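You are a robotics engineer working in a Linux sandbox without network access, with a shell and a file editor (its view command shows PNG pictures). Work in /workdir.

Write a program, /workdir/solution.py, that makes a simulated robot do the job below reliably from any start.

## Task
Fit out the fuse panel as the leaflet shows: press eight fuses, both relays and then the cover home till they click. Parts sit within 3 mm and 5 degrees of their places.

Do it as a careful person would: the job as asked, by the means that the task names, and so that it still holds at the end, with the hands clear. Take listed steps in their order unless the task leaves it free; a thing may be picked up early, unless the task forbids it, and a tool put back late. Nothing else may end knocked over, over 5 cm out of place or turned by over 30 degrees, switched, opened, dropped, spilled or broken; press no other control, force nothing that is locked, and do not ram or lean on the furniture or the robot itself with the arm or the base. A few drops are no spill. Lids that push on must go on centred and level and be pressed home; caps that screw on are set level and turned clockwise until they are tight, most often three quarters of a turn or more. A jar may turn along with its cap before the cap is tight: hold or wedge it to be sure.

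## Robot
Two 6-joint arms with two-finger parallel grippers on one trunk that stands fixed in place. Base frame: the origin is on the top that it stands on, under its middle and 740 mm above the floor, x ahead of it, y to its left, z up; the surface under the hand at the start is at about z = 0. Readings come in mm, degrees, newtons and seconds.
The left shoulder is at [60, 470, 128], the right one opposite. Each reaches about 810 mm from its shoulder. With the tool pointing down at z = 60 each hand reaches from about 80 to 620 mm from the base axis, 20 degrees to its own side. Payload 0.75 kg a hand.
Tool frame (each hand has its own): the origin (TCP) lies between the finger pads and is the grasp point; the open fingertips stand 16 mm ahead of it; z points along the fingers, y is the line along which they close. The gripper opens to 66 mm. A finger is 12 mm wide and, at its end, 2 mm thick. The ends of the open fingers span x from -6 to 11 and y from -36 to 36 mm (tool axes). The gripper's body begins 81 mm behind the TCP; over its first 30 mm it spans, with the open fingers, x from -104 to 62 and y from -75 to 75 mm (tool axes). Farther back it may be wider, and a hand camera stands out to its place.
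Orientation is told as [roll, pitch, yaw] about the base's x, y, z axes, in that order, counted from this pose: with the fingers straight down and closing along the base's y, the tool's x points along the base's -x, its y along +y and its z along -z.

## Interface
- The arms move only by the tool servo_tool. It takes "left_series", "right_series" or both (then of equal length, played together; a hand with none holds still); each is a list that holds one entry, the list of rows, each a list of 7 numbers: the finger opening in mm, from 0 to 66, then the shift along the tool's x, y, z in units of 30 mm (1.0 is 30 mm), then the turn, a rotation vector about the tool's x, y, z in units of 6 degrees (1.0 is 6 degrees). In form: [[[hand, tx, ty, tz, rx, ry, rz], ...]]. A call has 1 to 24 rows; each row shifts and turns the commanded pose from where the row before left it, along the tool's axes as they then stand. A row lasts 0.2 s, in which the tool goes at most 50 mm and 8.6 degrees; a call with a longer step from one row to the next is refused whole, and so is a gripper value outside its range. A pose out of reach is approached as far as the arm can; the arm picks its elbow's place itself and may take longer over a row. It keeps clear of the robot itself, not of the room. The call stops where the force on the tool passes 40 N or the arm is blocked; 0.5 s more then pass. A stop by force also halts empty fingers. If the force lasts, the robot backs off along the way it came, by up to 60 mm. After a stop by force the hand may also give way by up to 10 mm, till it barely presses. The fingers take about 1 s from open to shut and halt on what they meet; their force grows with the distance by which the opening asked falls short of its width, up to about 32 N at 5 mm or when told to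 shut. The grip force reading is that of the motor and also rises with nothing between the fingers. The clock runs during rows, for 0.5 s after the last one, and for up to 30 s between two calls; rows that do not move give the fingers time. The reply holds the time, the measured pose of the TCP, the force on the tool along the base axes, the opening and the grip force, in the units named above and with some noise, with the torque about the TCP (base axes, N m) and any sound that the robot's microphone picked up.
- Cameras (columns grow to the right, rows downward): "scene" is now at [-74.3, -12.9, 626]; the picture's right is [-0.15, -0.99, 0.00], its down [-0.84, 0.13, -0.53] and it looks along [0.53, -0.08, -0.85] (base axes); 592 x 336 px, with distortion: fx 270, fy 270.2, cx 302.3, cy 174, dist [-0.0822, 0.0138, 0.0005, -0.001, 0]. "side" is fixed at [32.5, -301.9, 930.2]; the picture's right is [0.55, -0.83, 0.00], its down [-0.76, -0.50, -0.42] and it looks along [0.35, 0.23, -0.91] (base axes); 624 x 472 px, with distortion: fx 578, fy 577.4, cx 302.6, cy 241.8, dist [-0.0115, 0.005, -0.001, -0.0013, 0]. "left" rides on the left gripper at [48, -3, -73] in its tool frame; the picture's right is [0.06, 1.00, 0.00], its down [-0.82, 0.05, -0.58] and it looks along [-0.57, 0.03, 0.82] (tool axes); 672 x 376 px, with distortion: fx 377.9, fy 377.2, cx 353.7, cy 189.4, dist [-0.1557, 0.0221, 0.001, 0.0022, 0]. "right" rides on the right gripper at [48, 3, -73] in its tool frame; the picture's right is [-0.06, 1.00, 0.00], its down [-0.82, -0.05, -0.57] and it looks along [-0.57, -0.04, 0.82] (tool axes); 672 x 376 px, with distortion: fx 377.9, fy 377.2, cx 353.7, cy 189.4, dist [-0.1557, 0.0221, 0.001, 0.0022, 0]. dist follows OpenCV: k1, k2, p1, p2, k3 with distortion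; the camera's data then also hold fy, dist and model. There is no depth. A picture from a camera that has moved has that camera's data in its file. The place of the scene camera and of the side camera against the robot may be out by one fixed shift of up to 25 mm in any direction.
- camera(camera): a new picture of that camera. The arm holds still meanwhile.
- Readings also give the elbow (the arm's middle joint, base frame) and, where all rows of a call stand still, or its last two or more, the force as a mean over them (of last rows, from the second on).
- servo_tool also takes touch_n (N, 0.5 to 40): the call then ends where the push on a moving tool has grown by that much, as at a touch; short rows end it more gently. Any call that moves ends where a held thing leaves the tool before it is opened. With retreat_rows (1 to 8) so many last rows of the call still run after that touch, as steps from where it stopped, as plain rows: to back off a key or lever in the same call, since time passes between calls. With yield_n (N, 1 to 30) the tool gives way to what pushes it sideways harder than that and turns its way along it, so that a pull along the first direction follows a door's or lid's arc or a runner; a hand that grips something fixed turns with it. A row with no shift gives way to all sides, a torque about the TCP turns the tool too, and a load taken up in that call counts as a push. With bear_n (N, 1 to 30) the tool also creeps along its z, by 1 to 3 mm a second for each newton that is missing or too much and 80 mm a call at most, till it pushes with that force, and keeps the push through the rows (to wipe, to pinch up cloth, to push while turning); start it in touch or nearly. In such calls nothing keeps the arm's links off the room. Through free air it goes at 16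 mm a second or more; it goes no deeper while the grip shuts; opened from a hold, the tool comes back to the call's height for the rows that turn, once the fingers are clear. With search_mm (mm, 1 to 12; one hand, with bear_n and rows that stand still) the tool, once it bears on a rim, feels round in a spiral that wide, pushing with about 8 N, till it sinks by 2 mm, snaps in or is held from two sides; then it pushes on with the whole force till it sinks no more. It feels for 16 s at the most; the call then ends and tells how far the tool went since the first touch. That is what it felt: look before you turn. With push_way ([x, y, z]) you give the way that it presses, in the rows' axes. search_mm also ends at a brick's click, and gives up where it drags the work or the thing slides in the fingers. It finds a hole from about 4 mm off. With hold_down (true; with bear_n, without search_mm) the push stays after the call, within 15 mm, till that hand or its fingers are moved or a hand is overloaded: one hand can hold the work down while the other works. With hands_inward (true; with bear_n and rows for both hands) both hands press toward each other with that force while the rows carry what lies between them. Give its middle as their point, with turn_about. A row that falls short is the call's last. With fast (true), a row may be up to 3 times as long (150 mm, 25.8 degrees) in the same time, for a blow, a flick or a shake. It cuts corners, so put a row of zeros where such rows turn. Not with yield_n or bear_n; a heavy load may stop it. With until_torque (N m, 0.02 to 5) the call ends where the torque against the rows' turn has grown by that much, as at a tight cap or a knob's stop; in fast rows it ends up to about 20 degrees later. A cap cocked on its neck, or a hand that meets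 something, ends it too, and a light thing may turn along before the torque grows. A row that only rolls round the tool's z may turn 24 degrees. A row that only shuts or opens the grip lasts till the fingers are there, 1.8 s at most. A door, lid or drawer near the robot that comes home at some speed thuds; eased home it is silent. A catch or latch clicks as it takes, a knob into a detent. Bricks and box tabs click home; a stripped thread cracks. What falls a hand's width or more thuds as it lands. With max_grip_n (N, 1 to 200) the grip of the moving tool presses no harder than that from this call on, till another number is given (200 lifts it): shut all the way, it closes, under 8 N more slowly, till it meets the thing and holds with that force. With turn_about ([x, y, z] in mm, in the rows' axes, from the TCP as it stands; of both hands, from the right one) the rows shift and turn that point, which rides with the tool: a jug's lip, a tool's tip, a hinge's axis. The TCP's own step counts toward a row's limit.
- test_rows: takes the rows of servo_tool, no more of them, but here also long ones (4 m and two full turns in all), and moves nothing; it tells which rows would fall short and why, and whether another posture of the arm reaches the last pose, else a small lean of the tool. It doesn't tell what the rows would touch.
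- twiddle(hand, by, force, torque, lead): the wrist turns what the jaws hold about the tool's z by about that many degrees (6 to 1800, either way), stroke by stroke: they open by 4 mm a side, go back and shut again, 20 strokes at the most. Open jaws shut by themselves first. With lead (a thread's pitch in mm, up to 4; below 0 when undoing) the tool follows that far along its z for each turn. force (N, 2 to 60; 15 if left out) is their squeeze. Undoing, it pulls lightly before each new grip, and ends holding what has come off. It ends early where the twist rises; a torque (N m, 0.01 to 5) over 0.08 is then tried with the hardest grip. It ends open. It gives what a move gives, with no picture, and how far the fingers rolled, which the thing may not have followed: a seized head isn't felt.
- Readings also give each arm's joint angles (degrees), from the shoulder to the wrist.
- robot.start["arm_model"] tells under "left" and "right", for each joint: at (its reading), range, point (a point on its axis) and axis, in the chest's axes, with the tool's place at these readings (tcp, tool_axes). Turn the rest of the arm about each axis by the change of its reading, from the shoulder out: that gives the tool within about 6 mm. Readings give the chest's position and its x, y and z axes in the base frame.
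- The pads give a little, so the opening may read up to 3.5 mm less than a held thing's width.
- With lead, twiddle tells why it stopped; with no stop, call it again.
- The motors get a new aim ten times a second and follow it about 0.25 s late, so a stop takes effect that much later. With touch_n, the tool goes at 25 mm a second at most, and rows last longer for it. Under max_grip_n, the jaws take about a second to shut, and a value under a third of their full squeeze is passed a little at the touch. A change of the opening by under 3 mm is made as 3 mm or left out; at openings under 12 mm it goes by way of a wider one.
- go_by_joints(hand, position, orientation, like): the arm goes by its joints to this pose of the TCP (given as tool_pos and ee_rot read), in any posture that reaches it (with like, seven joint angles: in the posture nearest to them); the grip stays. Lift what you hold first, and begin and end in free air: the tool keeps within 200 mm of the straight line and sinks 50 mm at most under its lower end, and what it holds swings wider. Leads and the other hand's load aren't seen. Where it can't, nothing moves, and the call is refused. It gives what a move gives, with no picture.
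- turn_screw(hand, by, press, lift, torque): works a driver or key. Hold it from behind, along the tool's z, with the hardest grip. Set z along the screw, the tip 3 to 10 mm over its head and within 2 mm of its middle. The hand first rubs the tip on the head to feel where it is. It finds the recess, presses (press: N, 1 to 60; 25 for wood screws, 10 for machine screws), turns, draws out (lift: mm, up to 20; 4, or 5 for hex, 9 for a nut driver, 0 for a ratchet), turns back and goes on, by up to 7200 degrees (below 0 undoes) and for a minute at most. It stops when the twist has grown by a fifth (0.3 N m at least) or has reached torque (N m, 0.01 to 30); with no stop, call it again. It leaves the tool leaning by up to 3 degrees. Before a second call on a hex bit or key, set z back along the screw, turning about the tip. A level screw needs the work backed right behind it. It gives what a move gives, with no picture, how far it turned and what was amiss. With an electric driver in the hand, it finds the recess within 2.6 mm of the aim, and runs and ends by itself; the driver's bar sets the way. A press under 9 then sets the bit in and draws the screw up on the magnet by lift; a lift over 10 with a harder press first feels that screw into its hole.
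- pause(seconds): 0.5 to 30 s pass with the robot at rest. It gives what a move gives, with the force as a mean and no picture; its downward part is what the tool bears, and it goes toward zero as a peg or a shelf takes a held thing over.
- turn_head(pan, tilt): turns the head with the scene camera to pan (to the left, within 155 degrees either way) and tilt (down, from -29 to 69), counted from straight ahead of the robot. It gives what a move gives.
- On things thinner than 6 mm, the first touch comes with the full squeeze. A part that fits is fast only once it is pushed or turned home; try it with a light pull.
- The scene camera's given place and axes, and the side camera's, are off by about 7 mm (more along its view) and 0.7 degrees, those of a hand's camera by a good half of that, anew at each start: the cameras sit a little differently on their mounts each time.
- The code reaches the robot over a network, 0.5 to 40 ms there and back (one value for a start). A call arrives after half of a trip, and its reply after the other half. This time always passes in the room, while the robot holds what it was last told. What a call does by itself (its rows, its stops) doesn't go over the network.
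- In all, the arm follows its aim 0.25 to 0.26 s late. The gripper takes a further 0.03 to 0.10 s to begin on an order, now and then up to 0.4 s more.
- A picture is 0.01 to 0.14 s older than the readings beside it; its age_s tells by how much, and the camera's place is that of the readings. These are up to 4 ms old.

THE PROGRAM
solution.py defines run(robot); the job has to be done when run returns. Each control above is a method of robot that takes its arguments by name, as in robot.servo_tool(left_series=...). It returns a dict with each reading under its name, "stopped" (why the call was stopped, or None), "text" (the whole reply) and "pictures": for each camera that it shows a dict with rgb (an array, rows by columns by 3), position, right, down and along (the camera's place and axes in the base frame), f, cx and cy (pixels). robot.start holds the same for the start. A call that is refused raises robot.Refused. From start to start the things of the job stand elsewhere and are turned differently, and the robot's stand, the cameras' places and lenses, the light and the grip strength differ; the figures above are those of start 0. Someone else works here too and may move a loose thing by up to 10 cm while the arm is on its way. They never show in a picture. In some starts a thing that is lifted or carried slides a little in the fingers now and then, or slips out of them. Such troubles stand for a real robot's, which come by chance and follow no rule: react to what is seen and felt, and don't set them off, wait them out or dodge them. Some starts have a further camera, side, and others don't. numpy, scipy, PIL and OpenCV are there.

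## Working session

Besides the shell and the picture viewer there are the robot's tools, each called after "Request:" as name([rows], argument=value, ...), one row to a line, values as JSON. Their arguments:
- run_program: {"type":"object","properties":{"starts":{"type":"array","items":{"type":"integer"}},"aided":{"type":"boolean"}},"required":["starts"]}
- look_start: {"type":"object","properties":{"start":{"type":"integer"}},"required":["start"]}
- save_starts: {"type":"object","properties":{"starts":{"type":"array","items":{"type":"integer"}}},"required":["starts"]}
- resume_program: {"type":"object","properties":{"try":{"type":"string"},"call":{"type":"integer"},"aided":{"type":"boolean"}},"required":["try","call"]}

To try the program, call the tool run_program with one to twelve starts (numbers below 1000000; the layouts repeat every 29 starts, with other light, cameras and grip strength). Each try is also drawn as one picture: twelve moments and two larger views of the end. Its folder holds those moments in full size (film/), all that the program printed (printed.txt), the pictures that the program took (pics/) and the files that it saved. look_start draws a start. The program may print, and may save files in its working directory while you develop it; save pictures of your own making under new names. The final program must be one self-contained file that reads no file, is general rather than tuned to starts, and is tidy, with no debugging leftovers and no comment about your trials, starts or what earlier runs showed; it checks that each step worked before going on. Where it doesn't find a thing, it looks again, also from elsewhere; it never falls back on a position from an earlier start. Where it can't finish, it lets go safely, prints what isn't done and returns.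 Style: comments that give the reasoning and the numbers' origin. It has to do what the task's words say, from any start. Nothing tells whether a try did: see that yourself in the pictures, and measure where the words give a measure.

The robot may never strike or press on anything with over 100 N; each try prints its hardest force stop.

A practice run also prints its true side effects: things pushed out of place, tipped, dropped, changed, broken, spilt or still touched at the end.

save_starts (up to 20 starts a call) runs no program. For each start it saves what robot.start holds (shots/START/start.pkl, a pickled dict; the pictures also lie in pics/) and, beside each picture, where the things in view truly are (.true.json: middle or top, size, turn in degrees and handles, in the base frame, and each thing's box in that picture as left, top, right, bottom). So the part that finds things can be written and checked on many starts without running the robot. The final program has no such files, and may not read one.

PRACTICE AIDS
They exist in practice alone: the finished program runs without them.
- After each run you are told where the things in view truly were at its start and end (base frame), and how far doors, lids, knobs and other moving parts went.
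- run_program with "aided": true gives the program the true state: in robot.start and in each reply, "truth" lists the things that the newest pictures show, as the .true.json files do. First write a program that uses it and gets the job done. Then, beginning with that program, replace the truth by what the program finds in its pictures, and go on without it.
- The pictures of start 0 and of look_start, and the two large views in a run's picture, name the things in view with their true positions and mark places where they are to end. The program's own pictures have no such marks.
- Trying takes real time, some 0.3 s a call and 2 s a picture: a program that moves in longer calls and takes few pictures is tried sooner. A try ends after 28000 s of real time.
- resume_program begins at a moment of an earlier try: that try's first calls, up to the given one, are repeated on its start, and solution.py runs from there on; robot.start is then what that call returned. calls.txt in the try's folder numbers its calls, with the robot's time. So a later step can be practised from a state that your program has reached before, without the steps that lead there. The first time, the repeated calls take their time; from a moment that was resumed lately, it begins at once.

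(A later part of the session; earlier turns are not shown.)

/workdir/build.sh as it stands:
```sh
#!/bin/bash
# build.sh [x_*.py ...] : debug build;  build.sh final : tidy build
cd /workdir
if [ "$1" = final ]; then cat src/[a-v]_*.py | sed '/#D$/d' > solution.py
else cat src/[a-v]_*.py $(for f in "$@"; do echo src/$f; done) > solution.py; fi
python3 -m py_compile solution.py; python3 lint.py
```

```bash
cd /workdir && cat src/n_choose.py src/n_fallen.py src/p_cover.py
```

```text
# ---------------------------------------------------------------- choosing grips

def fittings(arms, shape, seat):
    """The arms that can stand a part in that seat, each with its grip; the one with more play first.

    A steeper grip keeps the waist off its stop; beyond 50 degrees the camera would touch the table.
    """
    ways = []
    for arm in arms:
        options = []
        for tilt in vec(45, 47.5, 50) * DEG:
            grip = upright_grip(shape, tilt)
            margin = min(arm.chain.margin(arm.joints_for(shifted(seat @ grip, Z * up))) for up in (0, 40))
            options.append((min(margin, 5 * DEG) - 0.1 * tilt, margin, arm, grip))
        ways.append(max(options, key=lambda option: option[0]))
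    return [(arm, grip) for _, margin, arm, grip in sorted(ways, key=lambda way: -way[0]) if margin > 1.5 * DEG]


def lies_ready(arm, room, part, grip):
    """Whether the part lies flat and free, so that the arm can take it the way it must be held."""
    flat = part.pose[2, 2] > 0.995 and distances(apply(part.pose, part.shape.points) + Z * 5, room.blocks(part)).min() > 4
    return flat and takeable(arm, room, part, part.pose, grip, 3 * DEG)


def plan_fetch(arms, room, part, goals, flat):
    """The surest way to pinch a part and lay it in one of some poses: (arm, hand, opening, hand at the goal).

    With `flat`, only ways count that leave it tipped far enough to fall on its broad face.
    """
    for hand, gap in fetch_grips(part) if goals else ():
        if flat and abs((laid_down(part.shape, hand, part.pose, goals[0]) @ inv(hand) @ part.pose)[2, 2]) < 0.5:
            continue
        for arm in arms:
            if room.allows(arm, hand, gap, part):
                for lying in goals:
                    put = laid_down(part.shape, hand, part.pose, lying)
                    if room.allows(arm, put, gap, part):
                        return arm, hand, gap, put
    return None


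def plan_drag(arms, room, part):
    """A way to draw a part out of a corner under the shut fingertips: (arm, hand, shift)."""
    points, blocks = apply(part.pose, part.shape.points), room.blocks(part)
    on_top = part.middle + Z * (part.shape.half / (np.abs(part.pose[2, :3]) + 1e-6)).min()
    shifts = [rot(Z * way) @ X * length for way in np.arange(0, 360, 15) * DEG for length in (20, 35, 50)]
    now = distances(points + Z, blocks).min()
    shifts = [shift for shift in shifts
              if all(distances(points + Z + shift * share, blocks).min() > min(now, 2) - 0.7 for share in np.arange(0.1, 1.05, 0.1))]
    gain = [min(distances((on_top + shift + 10 * Z)[None], blocks)[0], 35) - 0.05 * norm(shift) for shift in shifts]
    for k in np.argsort(gain)[::-1][:12]:
        for slant in vec(0, 12, 24) * DEG:
            for way in np.arange(0, 360, 45 if slant else 360) * DEG:
                for yaw in np.arange(0, 360, 30) * DEG:
                    axes = rot(rot(Z * way) @ X * slant) @ pointing_down(yaw)
                    hand = pose(axes, on_top + Z * TIP_HALF * abs(axes[2, 0]))
                    for arm in arms:
                        if all(room.allows(arm, shifted(hand, shifts[k] * share), 0, part) for share in (0, 1, 0.5)):
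                            return arm, hand, shifts[k]
    return None


COVER_SEATS = [flat_pose(0, 0, way * 90 * DEG, 28) for way in (-1, 1)]  # round the plate, on the tier
COVER_GAP = 36.0


def plan_cover(arms, room, start, goals):
    """The most upright grip across the handle that gets the cover to one of some poses: (arm, grip, goal)."""
    for lean in vec(0, 12, -12, 24, 35, -24, 45) * DEG:
        for yaw in (0, np.pi):
            grip = pose(pointing_down(yaw, lean), Z * (COVER[2][1] + 2.5 + TIP_HALF * abs(np.sin(lean))))
            for arm in arms:
                if room.allows(arm, start @ grip, COVER_GAP, COVER):
                    for goal in goals:
                        if room.allows(arm, goal @ grip, COVER_GAP, COVER):
                            return arm, grip, goal
    return None

# ---------------------------------------------------------------- dark things that have fallen on the dark panel

def views_from_round(arms, room, target):
    """Five pictures of a point from 17 degrees over the level, from sides as unlike as may be."""
    options = [(arm, hand) for arm in arms for hand in vantages(arm, room, target, 280, (-38,))
               if not hidden((hand @ inv(arm.tips))[:3, 3], target[None], room.surroundings())[0]]
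    if len(options) < 5:
        return []
    ways = np.array([(hand @ inv(arm.tips))[:3, 2] for arm, hand in options])
    chosen, views = [0], []
    while len(chosen) < 5:
        chosen.append((ways @ ways[chosen].T).max(1).argmin())
    for arm, hand in (options[k] for k in sorted(chosen)):
        park_others(arms, arm, room)
        views.append(look_from(arm, room, hand))
    return views


def cells_round(point, heights):
    """A lattice, 3 mm apart, as far round a point as a falling thing bounces."""
    return np.stack([grid((-120, 120), (-120, 120), 3, z) for z in np.arange(*heights, 3)]) + point * vec(1, 1, 0)


def room_round(cells, blocks):
    return np.reshape([distances(layer.reshape(-1, 3), blocks) for layer in cells], cells.shape[:3])


def darkest_lump(views, cells, allowed, level):
    """The lump of allowed cells that is most surely darker than `level` (the table is 1) from every side."""
    sheet = np.vstack(cells)
    dark = sum(view.sample(np.clip(2.5 - 2 * view.tone.mean(2) / level, 0, 1) * view.clear, sheet) for view in views)
    unseen = sum(1 - view.sample(view.clear, sheet) for view in views)  # such a view counts a little against a cell
    score = ndimage.gaussian_filter((dark + 0.4 * unseen).reshape(allowed.shape) * allowed / len(views), 1)
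    labels, _ = ndimage.label(score >= 0.85 * score.max())
    dbg('  lump', score.max(), cells.reshape(-1, 3)[score.argmax()])  #D
    return cells[labels == labels.flat[score.argmax()]]


def find_fallen_cover(arms, room, point):
    """The pose of a cover near that point, which may lie askew on other things; None if it is not there.

    From above its handle is as dark as the panel. But nothing else that high up is dark from every side.
    """
    TAG[0] = 'fallen'  #D
    views = views_from_round(arms, room, vec(*point[:2], 75))
    if not views:
        return None
    steep = []  # at the table's side the low views all go much the same way, and cannot tell how far off it is
    for _ in range(2):
        steep += filter(None, [close_look(arms, room, vec(*point[:2], HANDLE_TOP), 320, steep)])
    views += steep
    cells = cells_round(point, (30, 125))
    bar = darkest_lump(views, cells, room_round(cells, room.tops() + room.surroundings()) > 26, 0.56)  # over the relays
    along = np.linalg.eigh(np.cov(bar[:, :2].T, bias=True))[1][:, 1]
    rough = flat_pose(*bar.mean(0)[:2], np.arctan2(along[1], along[0]), bar.mean(0)[2])
    middle = np.mean(COVER_HANDLE, axis=1)
    layers = [(view, darkness(view), 0.05, [corners_of(COVER_HANDLE) - middle]) for view in views]
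    found, shares = fit_outline(layers, rough, np.repeat((5, 15 * DEG), 3), (10, 7, 4, 3, 3))
    dbg('  fallen', len(bar), rough[:3, 3], found[:3, 3], Rotation.from_matrix(found[:3, :3]).as_euler('xyz', degrees=True), np.round(shares, 2))  #D
    found = found @ pose(place=-middle)
    for l in [l for l in LOG if l['kind'] == 'pic'][-len(views):]: l['cover'] = found  #D
    if np.mean(sorted(shares)[-5:]) < 0.3 or len(bar) > 450:  # the handle fills up to 280 cells
        return None
    on_table = found[2, 3] < 4 and found[2, 2] > np.cos(5 * DEG)
    return flat_pose(*found[:2, 3], yaw_of(found)) if on_table else found


def find_fallen_relay(arms, room, point):
    """A relay on the plate or on the holder near that point, found by its black sides; None if there is none."""
    TAG[0] = 'fallen'  #D
    cells = cells_round(point, (22, 70))
    over = [(p, (x, y, (z[1] + 4, z[1] + 25))) for p, (x, y, z) in room.tops()[2:]]
    allowed = (room_round(cells, over) < 2) & (room_round(cells, room.props()) > 4)
    views = views_from_round(arms, room, cells[allowed].mean(0)) if allowed.any() else []
    for view in views:  # a seated relay is just as black
        view.clear *= ~painted(view, [(part.pose, part.shape.body) for part in room.parts if part.home], 2)
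    for _ in range(2 if views else 0):
        middle = darkest_lump(views, cells, allowed, 0.27).mean(0)
        found = examine(arms, room, "relay", middle, room.top_under(middle * vec(0.9, 0.95, 1)))
        if found and all(norm(found.middle - part.middle) > 10 for part in room.parts):
            return found
        allowed &= norm(cells - middle) > 12
    return None


def search_fallen(arms, room, name, point):
    if name == "cover":
        room.cover = find_fallen_cover(arms, room, point)
    if name == "relay":
        room.parts += filter(None, [find_fallen_relay(arms, room, point)])

# ---------------------------------------------------------------- the cover

COVER_SKIN = skin(COVER, 25)


def cover_places(room):
    """Yield poses in which the cover would stand free on the table, the nearest to the panel first."""
    blocks = room.blocks(COVER)
    for spot in free_spots(room, COVER):
        for heading in np.arange(0, 360, 20) * DEG:
            if distances(apply(flat_pose(*spot[:2], heading, 5), COVER_SKIN), blocks).min() > 14:
                yield flat_pose(*spot[:2], heading)


def check_cover(arm, view):
    """Measure where the handle sits in the fingers. A tilt hardly shows, so it is left as it was."""
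    hand = view.pose @ arm.tips
    fits = [fit_cover(view, hand @ arm.in_hand, vec(3, 1, 3, 0.1 * DEG, 0.2 * DEG, DEG), False, reaches)
            for reaches in ((3, 2, 2), (16, 10, 7, 4, 2))]  # a wide search may be led astray by the words below
    found, (share,) = max(fits, key=lambda fit: fit[1])
    dbg('  cover held', round(share, 2), difference(hand @ arm.in_hand, found) / np.repeat((1, DEG), 3)); note(cover=found)  #D
    if share < 0.4:
        raise Setback("the cover does not hang in the fingers as it should")
    arm.in_hand = inv(hand) @ found


def take_cover(arms, arm, room, grip):
    """Take the cover by its handle, and measure how it hangs."""
    park_others(arms, arm, room)
    TAG[0] = 'cover'  #D
    travel(arm, room, shifted(room.cover @ grip, Z * 60), OPEN)
    on_table = abs(room.cover[2, 3]) < 4 and room.cover[2, 2] > 0.9999
    for height in (60, 12) if on_table else ():  # only there does its handle show well from above
        arm.sink(shifted(room.cover @ grip, Z * height), 3 if height > 12 else 0.6)
        found, shares = fit_cover(arm.look(), room.cover, vec(4, 4, 2, 0.3 * DEG, 0.3 * DEG, 2 * DEG))
        dbg('  cover fit', np.round(shares, 2), difference(room.cover, found) / np.repeat((1, DEG), 3)); note(cover=found)  #D
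        if shares[0] < 0.4:
            raise room.lose(COVER, room.cover[:3, 3], "the cover is no longer there")
        room.cover = flat_pose(*found[:2, 3], yaw_of(found), found[2, 3])
    arm.rest(1, COVER_GAP)
    arm.sink(room.cover @ grip)
    dbg('  sunk', arm.hand[:3, 3] - (room.cover @ grip)[:3, 3], arm.force)  #D
    if arm.hand[2, 3] > (room.cover @ grip)[2, 3] + 6:
        raise room.lose(COVER, room.cover[:3, 3], "the fingers landed on something")
    grasp(arm, COVER, room.cover, COVER_SKIN)
    arm.shift(Z * 30)
    check_cover(arm, arm.look())


def set_cover_down(arm, room, place):
    travel(arm, room, shifted(place @ inv(arm.in_hand), Z * 15))
    arm.sink(shifted(place @ inv(arm.in_hand), -Z * 2), 2)
    let_go(arm, COVER_GAP, 60)
    room.cover = place


def fit_on(arm, room, seat):
    """Lower the held cover round the plate and press it till it clicks; then let go."""
    TAG[0] = 'fit'  #D
    entry = PLATE_TOP - seat[2, 3]
    travel(arm, room, shifted(seat @ inv(arm.in_hand), Z * (entry + 40)))
    # It has 2 mm of play round the plate. An unseen tilt in the fingers shifts its rim lengthwise.
    for along in (0, 2.5, -2.5):
        aimed = seat @ pose(place=along * X)
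        for height in (entry + 28, entry + 10, entry + 3):  # the relays stand 21 mm over the plate
            arm.sink(shifted(aimed @ inv(arm.in_hand), Z * height))
            check_cover(arm, fix_by_words(arm))
        clicked, _ = seat_held(arm, aimed, entry, apply(seat, Z * COVER[2][1]), 33)
        arm.look(); note(cover=arm.hand @ arm.in_hand)  #D
        if clicked:
            let_go(arm, COVER_GAP, 60)
            arm.trim, room.cover = np.eye(4), seat
            return
        dbg('  MISSED', (arm.hand @ arm.in_hand)[2, 3] - seat[2, 3])  #D
        arm.rise(45)
    raise Setback("the cover does not click")
```

```bash
cd /workdir && cat src/o_handle.py
```

```text
# ---------------------------------------------------------------- handling a part

# How far a part may be from where it is expected: shifts and turns along the room's or the hand's axes.
LYING = vec(4, 4, 1.0, 0.5 * DEG, 0.5 * DEG, 5 * DEG)
PINCHED = vec(2, 0.7, 2, 1.5 * DEG, 0.3 * DEG, 1.5 * DEG)


def refit(part, view, axes, doubt, reaches=(16, 12, 6, 3, 2)):
    """Correct a part's pose by its outline, with `doubt` along some axes; false if it does not fit."""
    frame = pose(axes, part.middle)
    local = inv(frame) @ part.pose
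    sight = part.middle - view.pose[:3, 3]
    layers = [body_layer(part.name, view)]
    if part.shape is RELAY and sight @ part.pose[:3, 0] > 0.7 * norm(sight):
        layers.append(head_layer(part.name, view))
    layers = [(*layer, [apply(local, solid) for solid in solids]) for *layer, solids in layers]
    fits = []
    for way in (0 * X, X, -X, Y, -Y, Z, -Z):  # edges are found from 4 mm off, and it may be farther than that
        fits.append(fit_outline(layers, frame, doubt, reaches, frame @ pose(place=1.3 * doubt[0] * way)))
        if np.mean(fits[-1][1]) > 0.75:
            break
    found, shares = max(fits, key=lambda fit: sum(fit[1]))
    dbg('  refit', TAG[0], np.round(shares, 2), difference(frame, found) / np.repeat((1, DEG), 3)); note(part=found @ local, name=part.name)  #D
    if max(shares) < 0.38:  # glare on a face can take half of the outline away
        return False
    part.pose = found @ local
    return True


def come_down_on(arm, room, part, grip, gap, height, within):
    """Look once more from `height` over the part, then sink the open fingers round it."""
    room.tried.append(part.pose @ grip)
    travel(arm, room, shifted(part.pose @ grip, Z * height), gap)
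    level, view = part.pose[2, 3], arm.look()
    blends_in = part.shape is RELAY and part.middle[2] > PLATE_TOP  # on the plate; there the model is good enough
    if not (blends_in or refit(part, view, np.eye(3), LYING)):
        raise room.lose(part, part.middle, "the part is no longer there")
    # Only a view from the side tells the height. The shadow under the part makes it seem a little lower.
    part.pose[2, 3] = level + 0.8 * (part.pose[2, 3] + 0.6 - level) * (view.pose[2, 2] > -0.5)
    arm.sink(part.pose @ grip, within)
    dbg('  sunk', arm.hand[:3, 3] - (part.pose @ grip)[:3, 3], arm.force)  #D
    # Where the model is off, it is the table that holds the hand up early: so each further try allows more.
    if arm.hand[2, 3] > (part.pose @ grip)[2, 3] + min(2 + len(room.tried), 7):
        raise room.lose(part, part.middle, "the fingers landed on something")


def grasp(arm, thing, p, points, squeeze=FULL_GRIP):
    arm.squeeze = squeeze
    arm.rest(1, 0)
    dbg('  gap', arm.gap)  #D
    if arm.gap < 1.5:
        raise arm.room.lose(thing, p[:3, 3], "the fingers shut on nothing")
    arm.held, arm.in_hand = thing, inv(arm.hand) @ p
    arm.load = apply(arm.in_hand, points)


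def let_go(arm, gap, rise):
    arm.held, arm.load, arm.squeeze = None, np.zeros((0, 3)), FULL_GRIP
    arm.rest(1, gap)
    arm.rise(rise)


def look_again(arms, arm, room, part, point):
    """Measure how a part has come to lie, beginning with the view from where the hand is."""
    part.pose = shifted(part.pose, point - part.middle)
    found = examine(arms, room, part.name, point, room.top_under(point), arm.look())
    if found is None:
        raise room.lose(part, point, "the part is not where it was left")
    part.pose = found.pose


def lay_down(arms, arm, room, put, gap):
    part = arm.held
    travel(arm, room, shifted(put, Z * 12))
    arm.sink(put, 1.5)
    point = apply(arm.hand, arm.load.mean(0)) * vec(1, 1, 0) + Z * part.shape.half[2]
    let_go(arm, gap, 65)
    look_again(arms, arm, room, part, point)


def drag(arms, room, part, arm, hand, shift):
    """The pads grip better than the table does, so a part follows the tips that press on it."""
    park_others(arms, arm, room)
    TAG[0] = 'drag'  #D
    come_down_on(arm, room, part, inv(part.pose) @ shifted(hand, -Z), 0, 45, 1.0)
    goal = arm.hand[:3, 3] + shift
    for _ in range(3):  # friction holds the soft arm back
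        arm.shift((goal - arm.hand[:3, 3]) * vec(0.8, 0.8, 0), pace=4)
        dbg('  drag', arm.hand[:3, 3] - hand[:3, 3], arm.force)  #D
    moved = (arm.hand[:3, 3] - goal + shift) * vec(1, 1, 0)
    arm.shift(Z * 70)
    arm.rest(1, OPEN)
    look_again(arms, arm, room, part, part.middle + moved)


def fetch(arms, room, part, arm, hand, gap, put):
    """Pinch a part as it lies, and lay it where it can be taken properly."""
    park_others(arms, arm, room)
    TAG[0] = 'pick'  #D
    come_down_on(arm, room, part, inv(part.pose) @ hand, gap, 45, 1.0)
    square = np.abs(hand[:3, 1] @ part.pose[:3, :3]).max() > np.cos(8 * DEG)
    grasp(arm, part, part.pose, corners_of(part.shape.whole), FULL_GRIP if square else LIGHT_GRIP)
    TAG[0] = 'put'  #D
    lay_down(arms, arm, room, put, gap)


def take(arm, room, part, grip):
    """Take a lying part by the sides of its head, and measure how it sits in the fingers."""
    TAG[0] = 'take'  #D
    come_down_on(arm, room, part, grip, part.shape.take_gap, 22, 0.6)
    lying = inv(arm.hand) @ part.pose
    grasp(arm, part, part.pose, corners_of(part.shape.whole))
    if abs(arm.gap - 2 * part.shape.half[1] + 1) > 2:
        raise Setback("the part lies askew in the fingers")
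    # The fingers have centred the part and turned it square.
    squared = pose(grip[:3, :3].T, lying[:3, 3] * vec(1, 0, 1))
    arm.shift(Z * 50)
    TAG[0] = 'lift'  #D
    part.pose = arm.hand @ squared
    if not refit(part, arm.look(), arm.hand[:3, :3], PINCHED, (12, 8, 4, 2)):
        raise Setback("the part does not sit in the fingers as it should")
    arm.in_hand = inv(arm.hand) @ part.pose
    dbg('  grip', grip[:3, 3], inv(arm.in_hand)[:3, 3])  #D


def sight_head(name, view, p, reach):
    """How much of a standing part's head shows near that pose, and the shift to it along the pose's axes."""
    reaches = (16, 10, 6, 3, 2) if name == "relay" else (10, 6, 3, 2)  # the taller part may be farther off
    found, (share,) = fit_outline([head_layer(name, view)], p, vec(0.1, reach, 2, DEG, DEG, DEG), reaches)
    dbg('  head', round(share, 2), difference(p, found)[1:3]); note(part=found, name=name)  #D
    return share, difference(p, found)[:3]


def shows_seated(name, view, seat):
    """Whether a part stands in that seat. One that has toppled there shares under 0.6 of the outline."""
    share, off = sight_head(name, view, shifted(seat, Z), 1.5)
    return share > 0.7 and abs(off[2]) < 1.5


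def check_grip(arm, view):
    """Allow for a small slide of the upright part in the fingers; after a large one it is taken anew."""
    name, held = arm.held.name, view.pose @ arm.tips @ arm.in_hand
    share, off = sight_head(name, view, held, 0.75)
    if share < 0.45 or abs(off[2]) > 0.9:
        raise Setback("the part has slid in the fingers")
    face = apply(held, grid((-8, 8), (-1.5, 1.5), 0.5, 0)[..., (2, 0, 1)] + off)
    if name != "relay" and colour_of(face, [view]) not in (name, "brown"):  # in the hand's shade red may pass for brown
        raise Setback("the fuse in the fingers has another colour")
    # It swings about the middle of the pads, some 15 mm over its head. Less than 0.2 mm is mostly noise.
    swing = rot(-Y * off[2] ** 3 / (off[2] ** 2 + 0.2 ** 2) / 15)
    arm.in_hand = arm.in_hand @ pose(swing, swing @ X * 15 - X * 15)


def fix_by_words(arm):
    """Take a picture over the panel and let its words put the last touch to the arm's model."""
    view = arm.look()
    before = view.pose
    agree = fit_camera(view, (1.5, 0.4 * DEG), (False, False))
    if agree < 2:
        view.pose = before
        agree = fit_camera(view, (4, 0.5 * DEG), (True, True, False, False))
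    dbg('  fix', agree, difference(before @ arm.tips, view.pose @ arm.tips) / np.repeat((1, DEG), 3)); note(fitted=view.pose)  #D
    if agree < 2:
        view.pose = before
    arm.trim = view.pose @ inv(before) @ arm.trim
    return view


def press(arm, point, most, clicks, ledge=np.inf):
    """Push straight down at a point, 3 N harder each time, till more clicks than that are heard; then ease off.

    A hand that stalls over the height `ledge` is not pushed on: the part would topple.
    """
    start, spring, heights = arm.aim, arm.yielding(-Z, point), [arm.hand[2, 3]] * 2
    for force in range(3, most + 1, 3):
        if arm.clicks > clicks:
            break
        arm.play([start + spring * force])
        dbg('  press', force, arm.hand[:3, 3], arm.force, arm.gap)  #D
        heights.append(arm.hand[2, 3])
        stalled = arm.force[2] > 15 and heights[-1] > max(ledge, heights[-3] - 0.6) and force > 3
        if stalled or norm(arm.force) > 33:  # the robot stops by itself at 40 N
            break
    arm.relax()
    return arm.clicks > clicks


def seat_held(arm, seat, entry, point, most, ledge=np.inf):
    """Steer what is held down into its seat, which it enters `entry` higher, and press.

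    Returns whether it clicked, and where it was as against the seat when it first met something.
    """
    clicks, goal, lag, met = arm.clicks, seat @ inv(arm.in_hand), 0.0, None
    for _ in range(12):
        height = arm.hand[2, 3] - goal[2, 3] - 2
        arm.steer(shifted(goal, Z * height))
        off = (arm.hand @ arm.in_hand)[:3, 3] - seat[:3, 3]
        lag = max(lag + off[2] - height, 0) * (off[2] < entry)  # higher up only the joints' friction holds it back
        met = off if met is None or lag < 1 else met
        dbg('  down', round(height, 1), off[:2], round(off[2], 1), arm.force)  #D
        if lag > 4.5 or off[2] < 1 or arm.force[2] > 15 or arm.clicks > clicks:
            break
    return press(arm, point, most, clicks, goal[2, 3] + ledge), met


def likeliest_slot(misses):
    """Where to aim next, from the places at which the pins have landed beside their slot.

    The slot catches them from 1.3 mm off. They are least sure along x, as the part may swing that way.
    """
    places = grid((-3, 3), (-3, 3), 0.25, 0)
    odds = np.exp(-0.5 * norm(places / vec(0.9, 0.5, 1)) ** 2)
    for miss in misses:
        odds *= 1.03 - np.exp(-(norm(places - miss * vec(1, 1, 0)) / 1.3) ** 4)
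    return places.reshape(-1, 3)[cv2.GaussianBlur(odds, (0, 0), 3).argmax()]


def insert(arm, room, part, seat):
    """Stand the held part in its socket, press it till it clicks and let go. Returns a view of it there."""
    entry = PLATE_TOP + part.shape.whole[0, 1] - part.shape.seated  # this high over its seat the pins meet the plate
    TAG[0] = 'ins'  #D
    # Over the far row the fingers hide most of the words, so the first look is from between the rows.
    lookout = shifted(seat @ inv(arm.in_hand), vec(min(-seat[0, 3], 0), 0, entry + 14))
    travel(arm, room, shifted(lookout, Z * 8))
    arm.sink(lookout, 1.5)
    fix_by_words(arm)
    misses, measured = [], arm.in_hand
    for _ in range(5):
        aimed = shifted(seat, likeliest_slot(misses))
        arm.sink(shifted(aimed @ inv(arm.in_hand), Z * (entry + 4)))
        arm.in_hand = measured
        check_grip(arm, fix_by_words(arm))
        # Pins that are in their slots have sunk to 4.6 mm over the seat by 15 N.
        clicked, met = seat_held(arm, aimed, entry, seat[:3, 3], 24, ledge=4.8)
        if clicked:
            let_go(arm, part.shape.leave_gap, 40)
            part.pose, part.home = seat, True
            TAG[0] = 'up'  #D
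            view = fix_by_words(arm)
            arm.trim = np.eye(4)
            return view
        if arm.hand[2, 3] - TIP_HALF * abs(arm.hand[2, 0]) < PLATE_TOP + 2:
            let_go(arm, part.shape.leave_gap, 40)
            raise room.lose(part, seat[:3, 3], "the tips have met the plate; the part has yet to be pressed home")
        # One that stalls under 4 mm has the right aim; its body has caught on the rim of the socket's shallow pocket.
        if (arm.hand @ arm.in_hand)[2, 3] > seat[2, 3] + 4:
            misses.append(met + aimed[:3, 3] - seat[:3, 3])
        dbg('  MISSED', (arm.hand @ arm.in_hand)[2, 3] - seat[2, 3], misses, likeliest_slot(misses)); arm.look()  #D
        arm.rise(20)
    raise Setback("the part does not go into its socket")


def look_at_plate(arms, room, point, distance):
    view = close_look(arms, room, point, distance)
    if view is None:
        raise Setback("the camera does not get over the panel")
    fit_camera(view, (4, DEG), (True, True, False, False))
    note(fitted=view.pose)  #D
    return view


def poke(arms, room, part):
    """Press a part that stands in its socket home with the shut fingertips."""
    top = part.pose[:3, 3]
    TAG[0] = 'poke'  #D
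    for lean, yaw, arm in product(vec(0, 12, 24) * DEG, vec(90, -90) * DEG, arms):
        hand = pose(pointing_down(yaw, lean), top + Z * (4 + TIP_HALF * np.sin(lean)))  # the tips' edge along its head
        if room.allows(arm, hand, 0, part):
            park_others(arms, arm, room)
            travel(arm, room, shifted(hand, Z * 20), 0)
            arm.sink(shifted(hand, Z * 8))
            fix_by_words(arm)
            clicks = arm.clicks
            arm.sink(shifted(hand, -Z * 3))
            part.home |= press(arm, top, 27, clicks)
            arm.rise(45)
            arm.trim = np.eye(4)
            break
    if not part.home:
        raise room.lose(part, top, "the part does not click")


def check_seated(arms, room, part, view):
    """See that a part which has clicked stands square in its socket. Pressing on its head rights it.

    Only a relay has the play to lean by 5 degrees, and its head is then 2.4 mm off.
    """
    for again in range(4):
        view = look_at_plate(arms, room, part.pose[:3, 3], 175) if again else view
        share, off = sight_head(part.name, view, shifted(part.pose, Z), 1.5)
        if share > 0.6 and norm(off) < 1.7:
            return
        if again and share < 0.45:
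            raise room.lose(part, part.middle, "the part is no longer in its socket")
        if again:
            dbg('LEANS', part.name, off)  #D
            poke(arms, room, part)
    print(f"The {part.name} at {part.pose[0, 3]:.0f}, {part.pose[1, 3]:.0f} mm may lean in its socket")
```

```bash
cd /workdir && cat src/q_job.py; cat src/x_log.py
```

```text
# ---------------------------------------------------------------- the job

TRIES = 12  # for each step


class Job:
    def __init__(self, robot):
        self.robot = robot
        self.room = Room(self.find_panel())
        self.arms = [Arm(robot, side, self.room) for side in ("right", "left")]
        self.inserting, self.cover_order = False, cycle((1, -1))

    def find_panel(self):
        picture = self.robot.start["pictures"]["scene"]
        for pan, tilt in ((0, 58), (-25, 52), (25, 52), (0, 45)):
            score, panel, _ = match_panel(View(picture), (150, 550), (-350, 350), np.arange(-30, 31, 3) * DEG)
            if score > 0.6:
                return panel
            self.robot.turn_head(pan=pan, tilt=tilt)
            picture = self.robot.camera(camera="scene")["pictures"]["scene"]
        raise Setback("the panel was not found")

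    def get_ready(self, arm):
        TAG[0] = 'cal'  #D
        park_others(self.arms, arm, self.room)
        calibrate(arm, self.room)

    def measure_leaflet(self):
        room, views = self.room, []
        TAG[0] = 'leaflet'  #D
        for _ in range(2):
            view = close_look(self.arms, room, apply(room.leaflet, DRAWING).mean(0) + 30 * X, 300, views)
            views += [view] if view else []
            found = view and find_leaflet(views, room.leaflet)
            dbg('leaflet', None if found is None else (found[:2, 3], yaw_of(found) / DEG))  #D
            if found is not None:
                room.leaflet = found
                break

    def find(self, name):
        """Look for what is lacking of that name: where it was last, then everywhere. One has to turn up."""
        arms, room, place = self.arms, self.room, self.room.last_seen.get(name)
        if place is not None:
            looks = [lambda: search(arms, room, place, 130, 260),  # it may have been moved by 10 cm
                     lambda: search_fallen(arms, room, name, place)]
            # From above, a cover that lies askew may pass for level: so the two looks take turns to go first.
            for look in looks[::next(self.cover_order) if name == "cover" else 1]:
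                TAG[0] = 'search'  #D
                if room.lacks(name):
                    look()
        TAG[0] = 'search'  #D
        for distance in (300, 240):
            if room.lacks(name) or room.holder is None:
                search(arms, room, np.zeros(3), 900, distance)
        if not room.lacks(name):
            room.last_seen.pop(name, None)
        elif not room.loose(name):
            raise Setback(f"no {name} is to be seen")

    def make_safe(self):
        """After a setback: lift the hands clear, and put down what they still hold."""
        room = self.room
        TAG[0] = 'safe'  #D
        for arm in self.arms:
            arm.trim = np.eye(4)
            if arm.held is not None:
                arm.rest(1, 0)
            if arm.held is not None and arm.gap < 1.5:
                room.lose(arm.held, arm.hand[:3, 3], "dropped")
                arm.held, arm.load = None, np.zeros((0, 3))
            if arm.held is None:
                arm.rest(1, max(arm.gap + 6, arm.gap_aim))
            if arm.hand[2, 3] < TRAVEL_HEIGHT:
                arm.rise(20)
            arm.play(raised(arm, arm.hand_at(arm.aim), min(arm.hand[2, 3] + 40, TRAVEL_HEIGHT + 30))[1:])
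            arm.resume()
            if arm.held is COVER:
                places = (place for place in cover_places(room) if room.allows(arm, place @ inv(arm.in_hand), COVER_GAP, COVER))
                set_cover_down(arm, room, first_of(places, "no room to put the cover down"))
            elif arm.held is not None:
                part, gap = arm.held, opening(arm.gap, 5)
                puts = (laid_down(part.shape, arm.hand, arm.hand @ arm.in_hand, lying) for lying in open_places(room, part))
                put = first_of((put for put in puts if room.allows(arm, put, gap, part)), "no room to put the part down")
                lay_down(self.arms, arm, room, put, gap)

    def move_one(self, parts, ways):
        """Lay one of the parts ready; failing that, carry or drag it into the open. Returns which."""
        room = self.room
        goals = [(part, stagings(arm, room, part, grip), True) for arm, grip in ways for part in parts]
        goals += [(part, islice(open_places(room, part), 0, None, 7), flat) for flat in (True, False) for part in parts]
        for part, places, flat in goals:
            plan = plan_fetch(nearest_first(self.arms, part.middle), room, part, list(islice(places, 60)), flat)
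            if plan:
                dbg('fetch', part.name, part.middle, plan[0].side, 'gap', round(plan[2], 1), 'lean', round(np.arcsin(plan[1][2, 0]) / DEG), '->', plan[3][:3, 3])  #D
                fetch(self.arms, room, part, *plan)
                return part
        for part in parts:
            plan = plan_drag(nearest_first(self.arms, part.middle), room, part)
            if plan:
                dbg('DRAG', part.name, part.middle, plan[0].side, plan[1][:3, 2], plan[2])  #D
                drag(self.arms, room, part, *plan)
                return part
        room.tried.clear()  # nothing new is left, so what has failed once gets another chance
        raise Setback("no way to pick the part up")

    def bring(self, name, ways):
        """Fetch a part of that name till one lies ready for one of the ways to take it: (part, arm, grip)."""
        room, moved = self.room, None
        for count in range(5):
            # One that has fallen on the plate is in the way, so it goes first.
            parts = [part for part in room.loose(name) if part.middle[2] > PLATE_TOP] or room.loose(name)
            for part, (arm, grip) in product(parts, ways):
                if lies_ready(arm, room, part, grip):
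                    return part, arm, grip
            if count > 1:  # the first move may only have freed it, or toppled it any way round
                room.awkward.append(moved.middle)
            moved = self.move_one(parts, ways)
        raise Setback("the part does not come to lie as it should")

    def fill(self, name, x, y):
        arms, room, seat = self.arms, self.room, seat_of(shape_of(name), x, y)
        if any(part.home and norm((part.pose - seat)[:3, 3]) < 1 for part in room.parts):
            return
        # A part that was lost while it went in may have stayed standing in the socket.
        lost_there, self.inserting = self.inserting and name in room.last_seen, False
        if lost_there and shows_seated(name, look_at_plate(arms, room, seat[:3, 3], 175), seat):
            del room.last_seen[name]
            room.parts.append(Part(name, seat))
            poke(arms, room, room.parts[-1])
            dbg('RESULT poked', name, x, y)  #D
        else:
            self.find(name)
            part, arm, grip = self.bring(name, fittings(arms, shape_of(name), seat))
            dbg('take', name, part.middle, arm.side, round(np.arcsin(-grip[2, 0]) / DEG))  #D
            park_others(arms, arm, room)
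            take(arm, room, part, grip)
            self.inserting = True
            check_seated(arms, room, part, insert(arm, room, part, seat))
            self.inserting = False
            dbg('RESULT', name, x, y)  #D
        room.tried.clear()

    def review(self):
        """Before the cover goes on, look at all ten again: fitting one may have upset another."""
        for socket in SOCKETS:  # there is only something to do if the last look found a socket empty
            self.fill(*socket)
        TAG[0] = 'review'  #D
        view = look_at_plate(self.arms, self.room, Z * PLATE_TOP, 200)
        dbg('review')  #D
        for part in [part for part in self.room.parts if part.home]:
            check_seated(self.arms, self.room, part, view)

    def close(self):
        room, arms = self.room, self.arms[::-1]
        self.find("cover")
        plan = plan_cover(arms, room, room.cover, COVER_SEATS)
        if plan is None:  # no one grip serves both here and on the panel: go by way of another place
            places = (place for place in cover_places(room) if plan_cover(arms, room, place, COVER_SEATS))
            plans = (plan_cover(arms, room, room.cover, [place]) for place in places)
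            arm, grip, place = first_of(filter(None, plans), "no way to pick the cover up")
            take_cover(arms, arm, room, grip)
            set_cover_down(arm, room, place)
            plan = plan_cover(arms, room, room.cover, COVER_SEATS)
        arm, grip, seat = plan
        dbg('cover', arm.side, round(np.arcsin(grip[2, 0]) / DEG))  #D
        take_cover(arms, arm, room, grip)
        fit_on(arm, room, seat)
        dbg('RESULT cover'); arm.look()  #D

    def withdraw(self):
        for arm in self.arms:
            park(arm, self.room)

    def persist(self, step, *args):
        """Try a step till it has worked, making the arms safe after each setback. Returns whether it has."""
        for attempt in range(TRIES):
            try:
                if attempt:
                    self.make_safe()
                step(*args)
                return True
            except (Setback, self.robot.Refused) as setback:
                print("Setback:", setback)
                dbg('SETBACK', setback)  #D
        return False


def first_of(options, why):
    for option in options:
        return option
    raise Setback(why)


def run(robot):
    try:
        job = Job(robot)
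    except Setback as setback:
        print("Nothing is done:", setback)
        return
    steps = [(f"getting the {arm.side} arm ready", job.get_ready, arm) for arm in reversed(job.arms)]
    steps.append(("measuring the leaflet", job.measure_leaflet))
    steps += [(f"{name} at {x:.0f}, {y:.0f} mm from the panel's middle", job.fill, name, x, y) for name, x, y in SOCKETS]
    steps += [("checking the sockets", job.review), ("the cover", job.close)]
    while steps and job.persist(*steps[0][1:]):
        steps.pop(0)
    if steps:
        job.persist(job.make_safe)
        print("Not done:", "; ".join(step[0] for step in steps))
    job.persist(job.withdraw)

import pickle,time,builtins
LOG=[]; TAG=['']; OUT=open('out.txt','w',buffering=1); NOW=[0]
np.set_printoptions(precision=2,suppress=True,linewidth=200)
def dbg(*a): builtins.print('%.0f'%NOW[0],*a,file=OUT)
_read,_look,_learn,_tips=Arm.read,Arm.look,Arm.learn,Arm.find_tips
def rd(R,r):
    _read(R,r); NOW[0]=r['time_s']
    if r.get('heard'): dbg('heard',r['heard'])
    if r.get('stopped'): dbg('STOPPED',r['stopped'][:80])
    if hasattr(R,'trim'): LOG.append(dict(kind='mv',side=R.side,tag=TAG[0],q=R.q,aim=R.aim,hand=R.hand,aimed=R.hand_at(R.aim),F=R.force,gap=R.gap,t=r['time_s']))
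def lk(R):
    v=_look(R); d={k:x for k,x in v.__dict__.items() if k in('focal','middle','dist','given','pose')}
    d['grey']=R.grey; d['rgb']=cv2.imencode('.png',v.rgb.astype(np.uint8))[1]; d['clear']=cv2.imencode('.png',v.clear.astype(np.uint8))[1]
    LOG.append(dict(kind='pic',side=R.side,tag=TAG[0],view=d,q=R.q,hand=R.hand,tips=R.tips,gap=R.gap,t=NOW[0])); return v
def ln(R,v):
    d=difference(R.hand,v.pose@R.tips); _learn(R,v)
    [l for l in LOG if l['kind']=='pic'][-1]['fitted']=v.pose
def tp(R,v):
    ok=_tips(R,v); dbg('tips',ok,(R.mount@R.tips)[:3,3],'res',np.abs([difference(R.hand_at(q),s@R.tips)/np.repeat((1,DEG),3) for q,s in R.sightings]).max(0),R.model[6:12]/DEG); return ok
Arm.read,Arm.look,Arm.learn,Arm.find_tips=rd,lk,ln,tp
def note(**k): [l for l in LOG if l['kind']=='pic'][-1].update(k)
def snap(arm):
    a={k:v for k,v in arm.__dict__.items() if k not in('robot','room','reply','brightest','chain','held')}; a['chain']=dict(arm.chain.__dict__); room=arm.room
    a['held']='cover' if arm.held is COVER else None if arm.held is None else room.parts.index(arm.held)
    r={k:v for k,v in room.__dict__.items() if k!='parts'}; r['parts']=[(p.name,p.pose,p.home) for p in room.parts]
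    return pickle.loads(pickle.dumps((a,r)))
_travel=travel
def travel(arm,room,goal,gap=None):
    s=snap(arm)
    try: _travel(arm,room,goal,gap)
    except Setback as e:
        if 'no free' in str(e): LOG.append(dict(kind='noway',t=NOW[0],snap=s,goal=goal))
        raise
_run=run
def run(robot):
    try: _run(robot)
    except Exception:
        import traceback; dbg(traceback.format_exc()); raise
    finally: pickle.dump(LOG,open('log.pkl','wb')); dbg('END cpu',round(time.process_time()))
TRUTH=[[]]; _listen=Arm.listen
def ls(R,r):
    _listen(R,r); TRUTH[0]=r.get('truth') or TRUTH[0]
Arm.listen=ls
def true_at(x,y):
    """offset and tilt of whatever truly stands in the socket x,y"""
    py=min((-10,-60,-110,-160),key=lambda c:abs(c+ROOM[0].robot_base[1,3]))
    T=[(vec(*t['centre'])-(355+x,py+y,46 if y==-68 else 58 if x==0 else 40),t) for t in TRUTH[0]]
    T=[(d,t) for d,t in T if norm(d[:2])<10 and -5<d[2]<25 and (('cover' in t['name'])==(x==0))]
    return None if not T else (T[0][0],T[0][1]['tilt'],abs(T[0][1]['yaw'])-90,T[0][1]['name'].split()[0])
ROOM=[None]; SEAT=[None]; _insert=insert; _rd2=Arm.read
def insert(arm,room,part,seat):
    ROOM[0]=room; SEAT[0]=seat[:2,3]
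    try: return _insert(arm,room,part,seat)
    finally: SEAT[0]=None
def rd2(R,r):
    _rd2(R,r)
    if SEAT[0] is not None and true_at(*SEAT[0]): dbg('     true',*true_at(*SEAT[0])[:3],'hand',R.hand[:3,3],'roll %.1f'%(np.arcsin(R.hand[2,1])/DEG),'gap',R.gap)
Arm.read=rd2
_withdraw=Job.withdraw
def wd(job):
    _withdraw(job); ROOM[0]=job.room; TRUTH[0]=job.robot.camera(camera='scene').get('truth')
    if not TRUTH[0]: return
    bad=[]; worst=[0,0]
    for n,x,y in SOCKETS+[('clear',0,0)]:
        t=true_at(x,y); dbg('FINAL',n,x,y,t)
        if t is None or t[3]!=n or norm(t[0])>2.5 or t[1]>4 or abs(t[2])>4: bad.append((n,x,y,t))
        else: worst=np.maximum(worst,(norm(t[0]),t[1]))
    print('VERDICT',bad or 'ok',worst)
Job.withdraw=wd
```

```bash
cd /workdir && ./build.sh x_log.py
```

```text
ATTR? arm __dict__ 2238
ATTR? room __dict__ 2240
```

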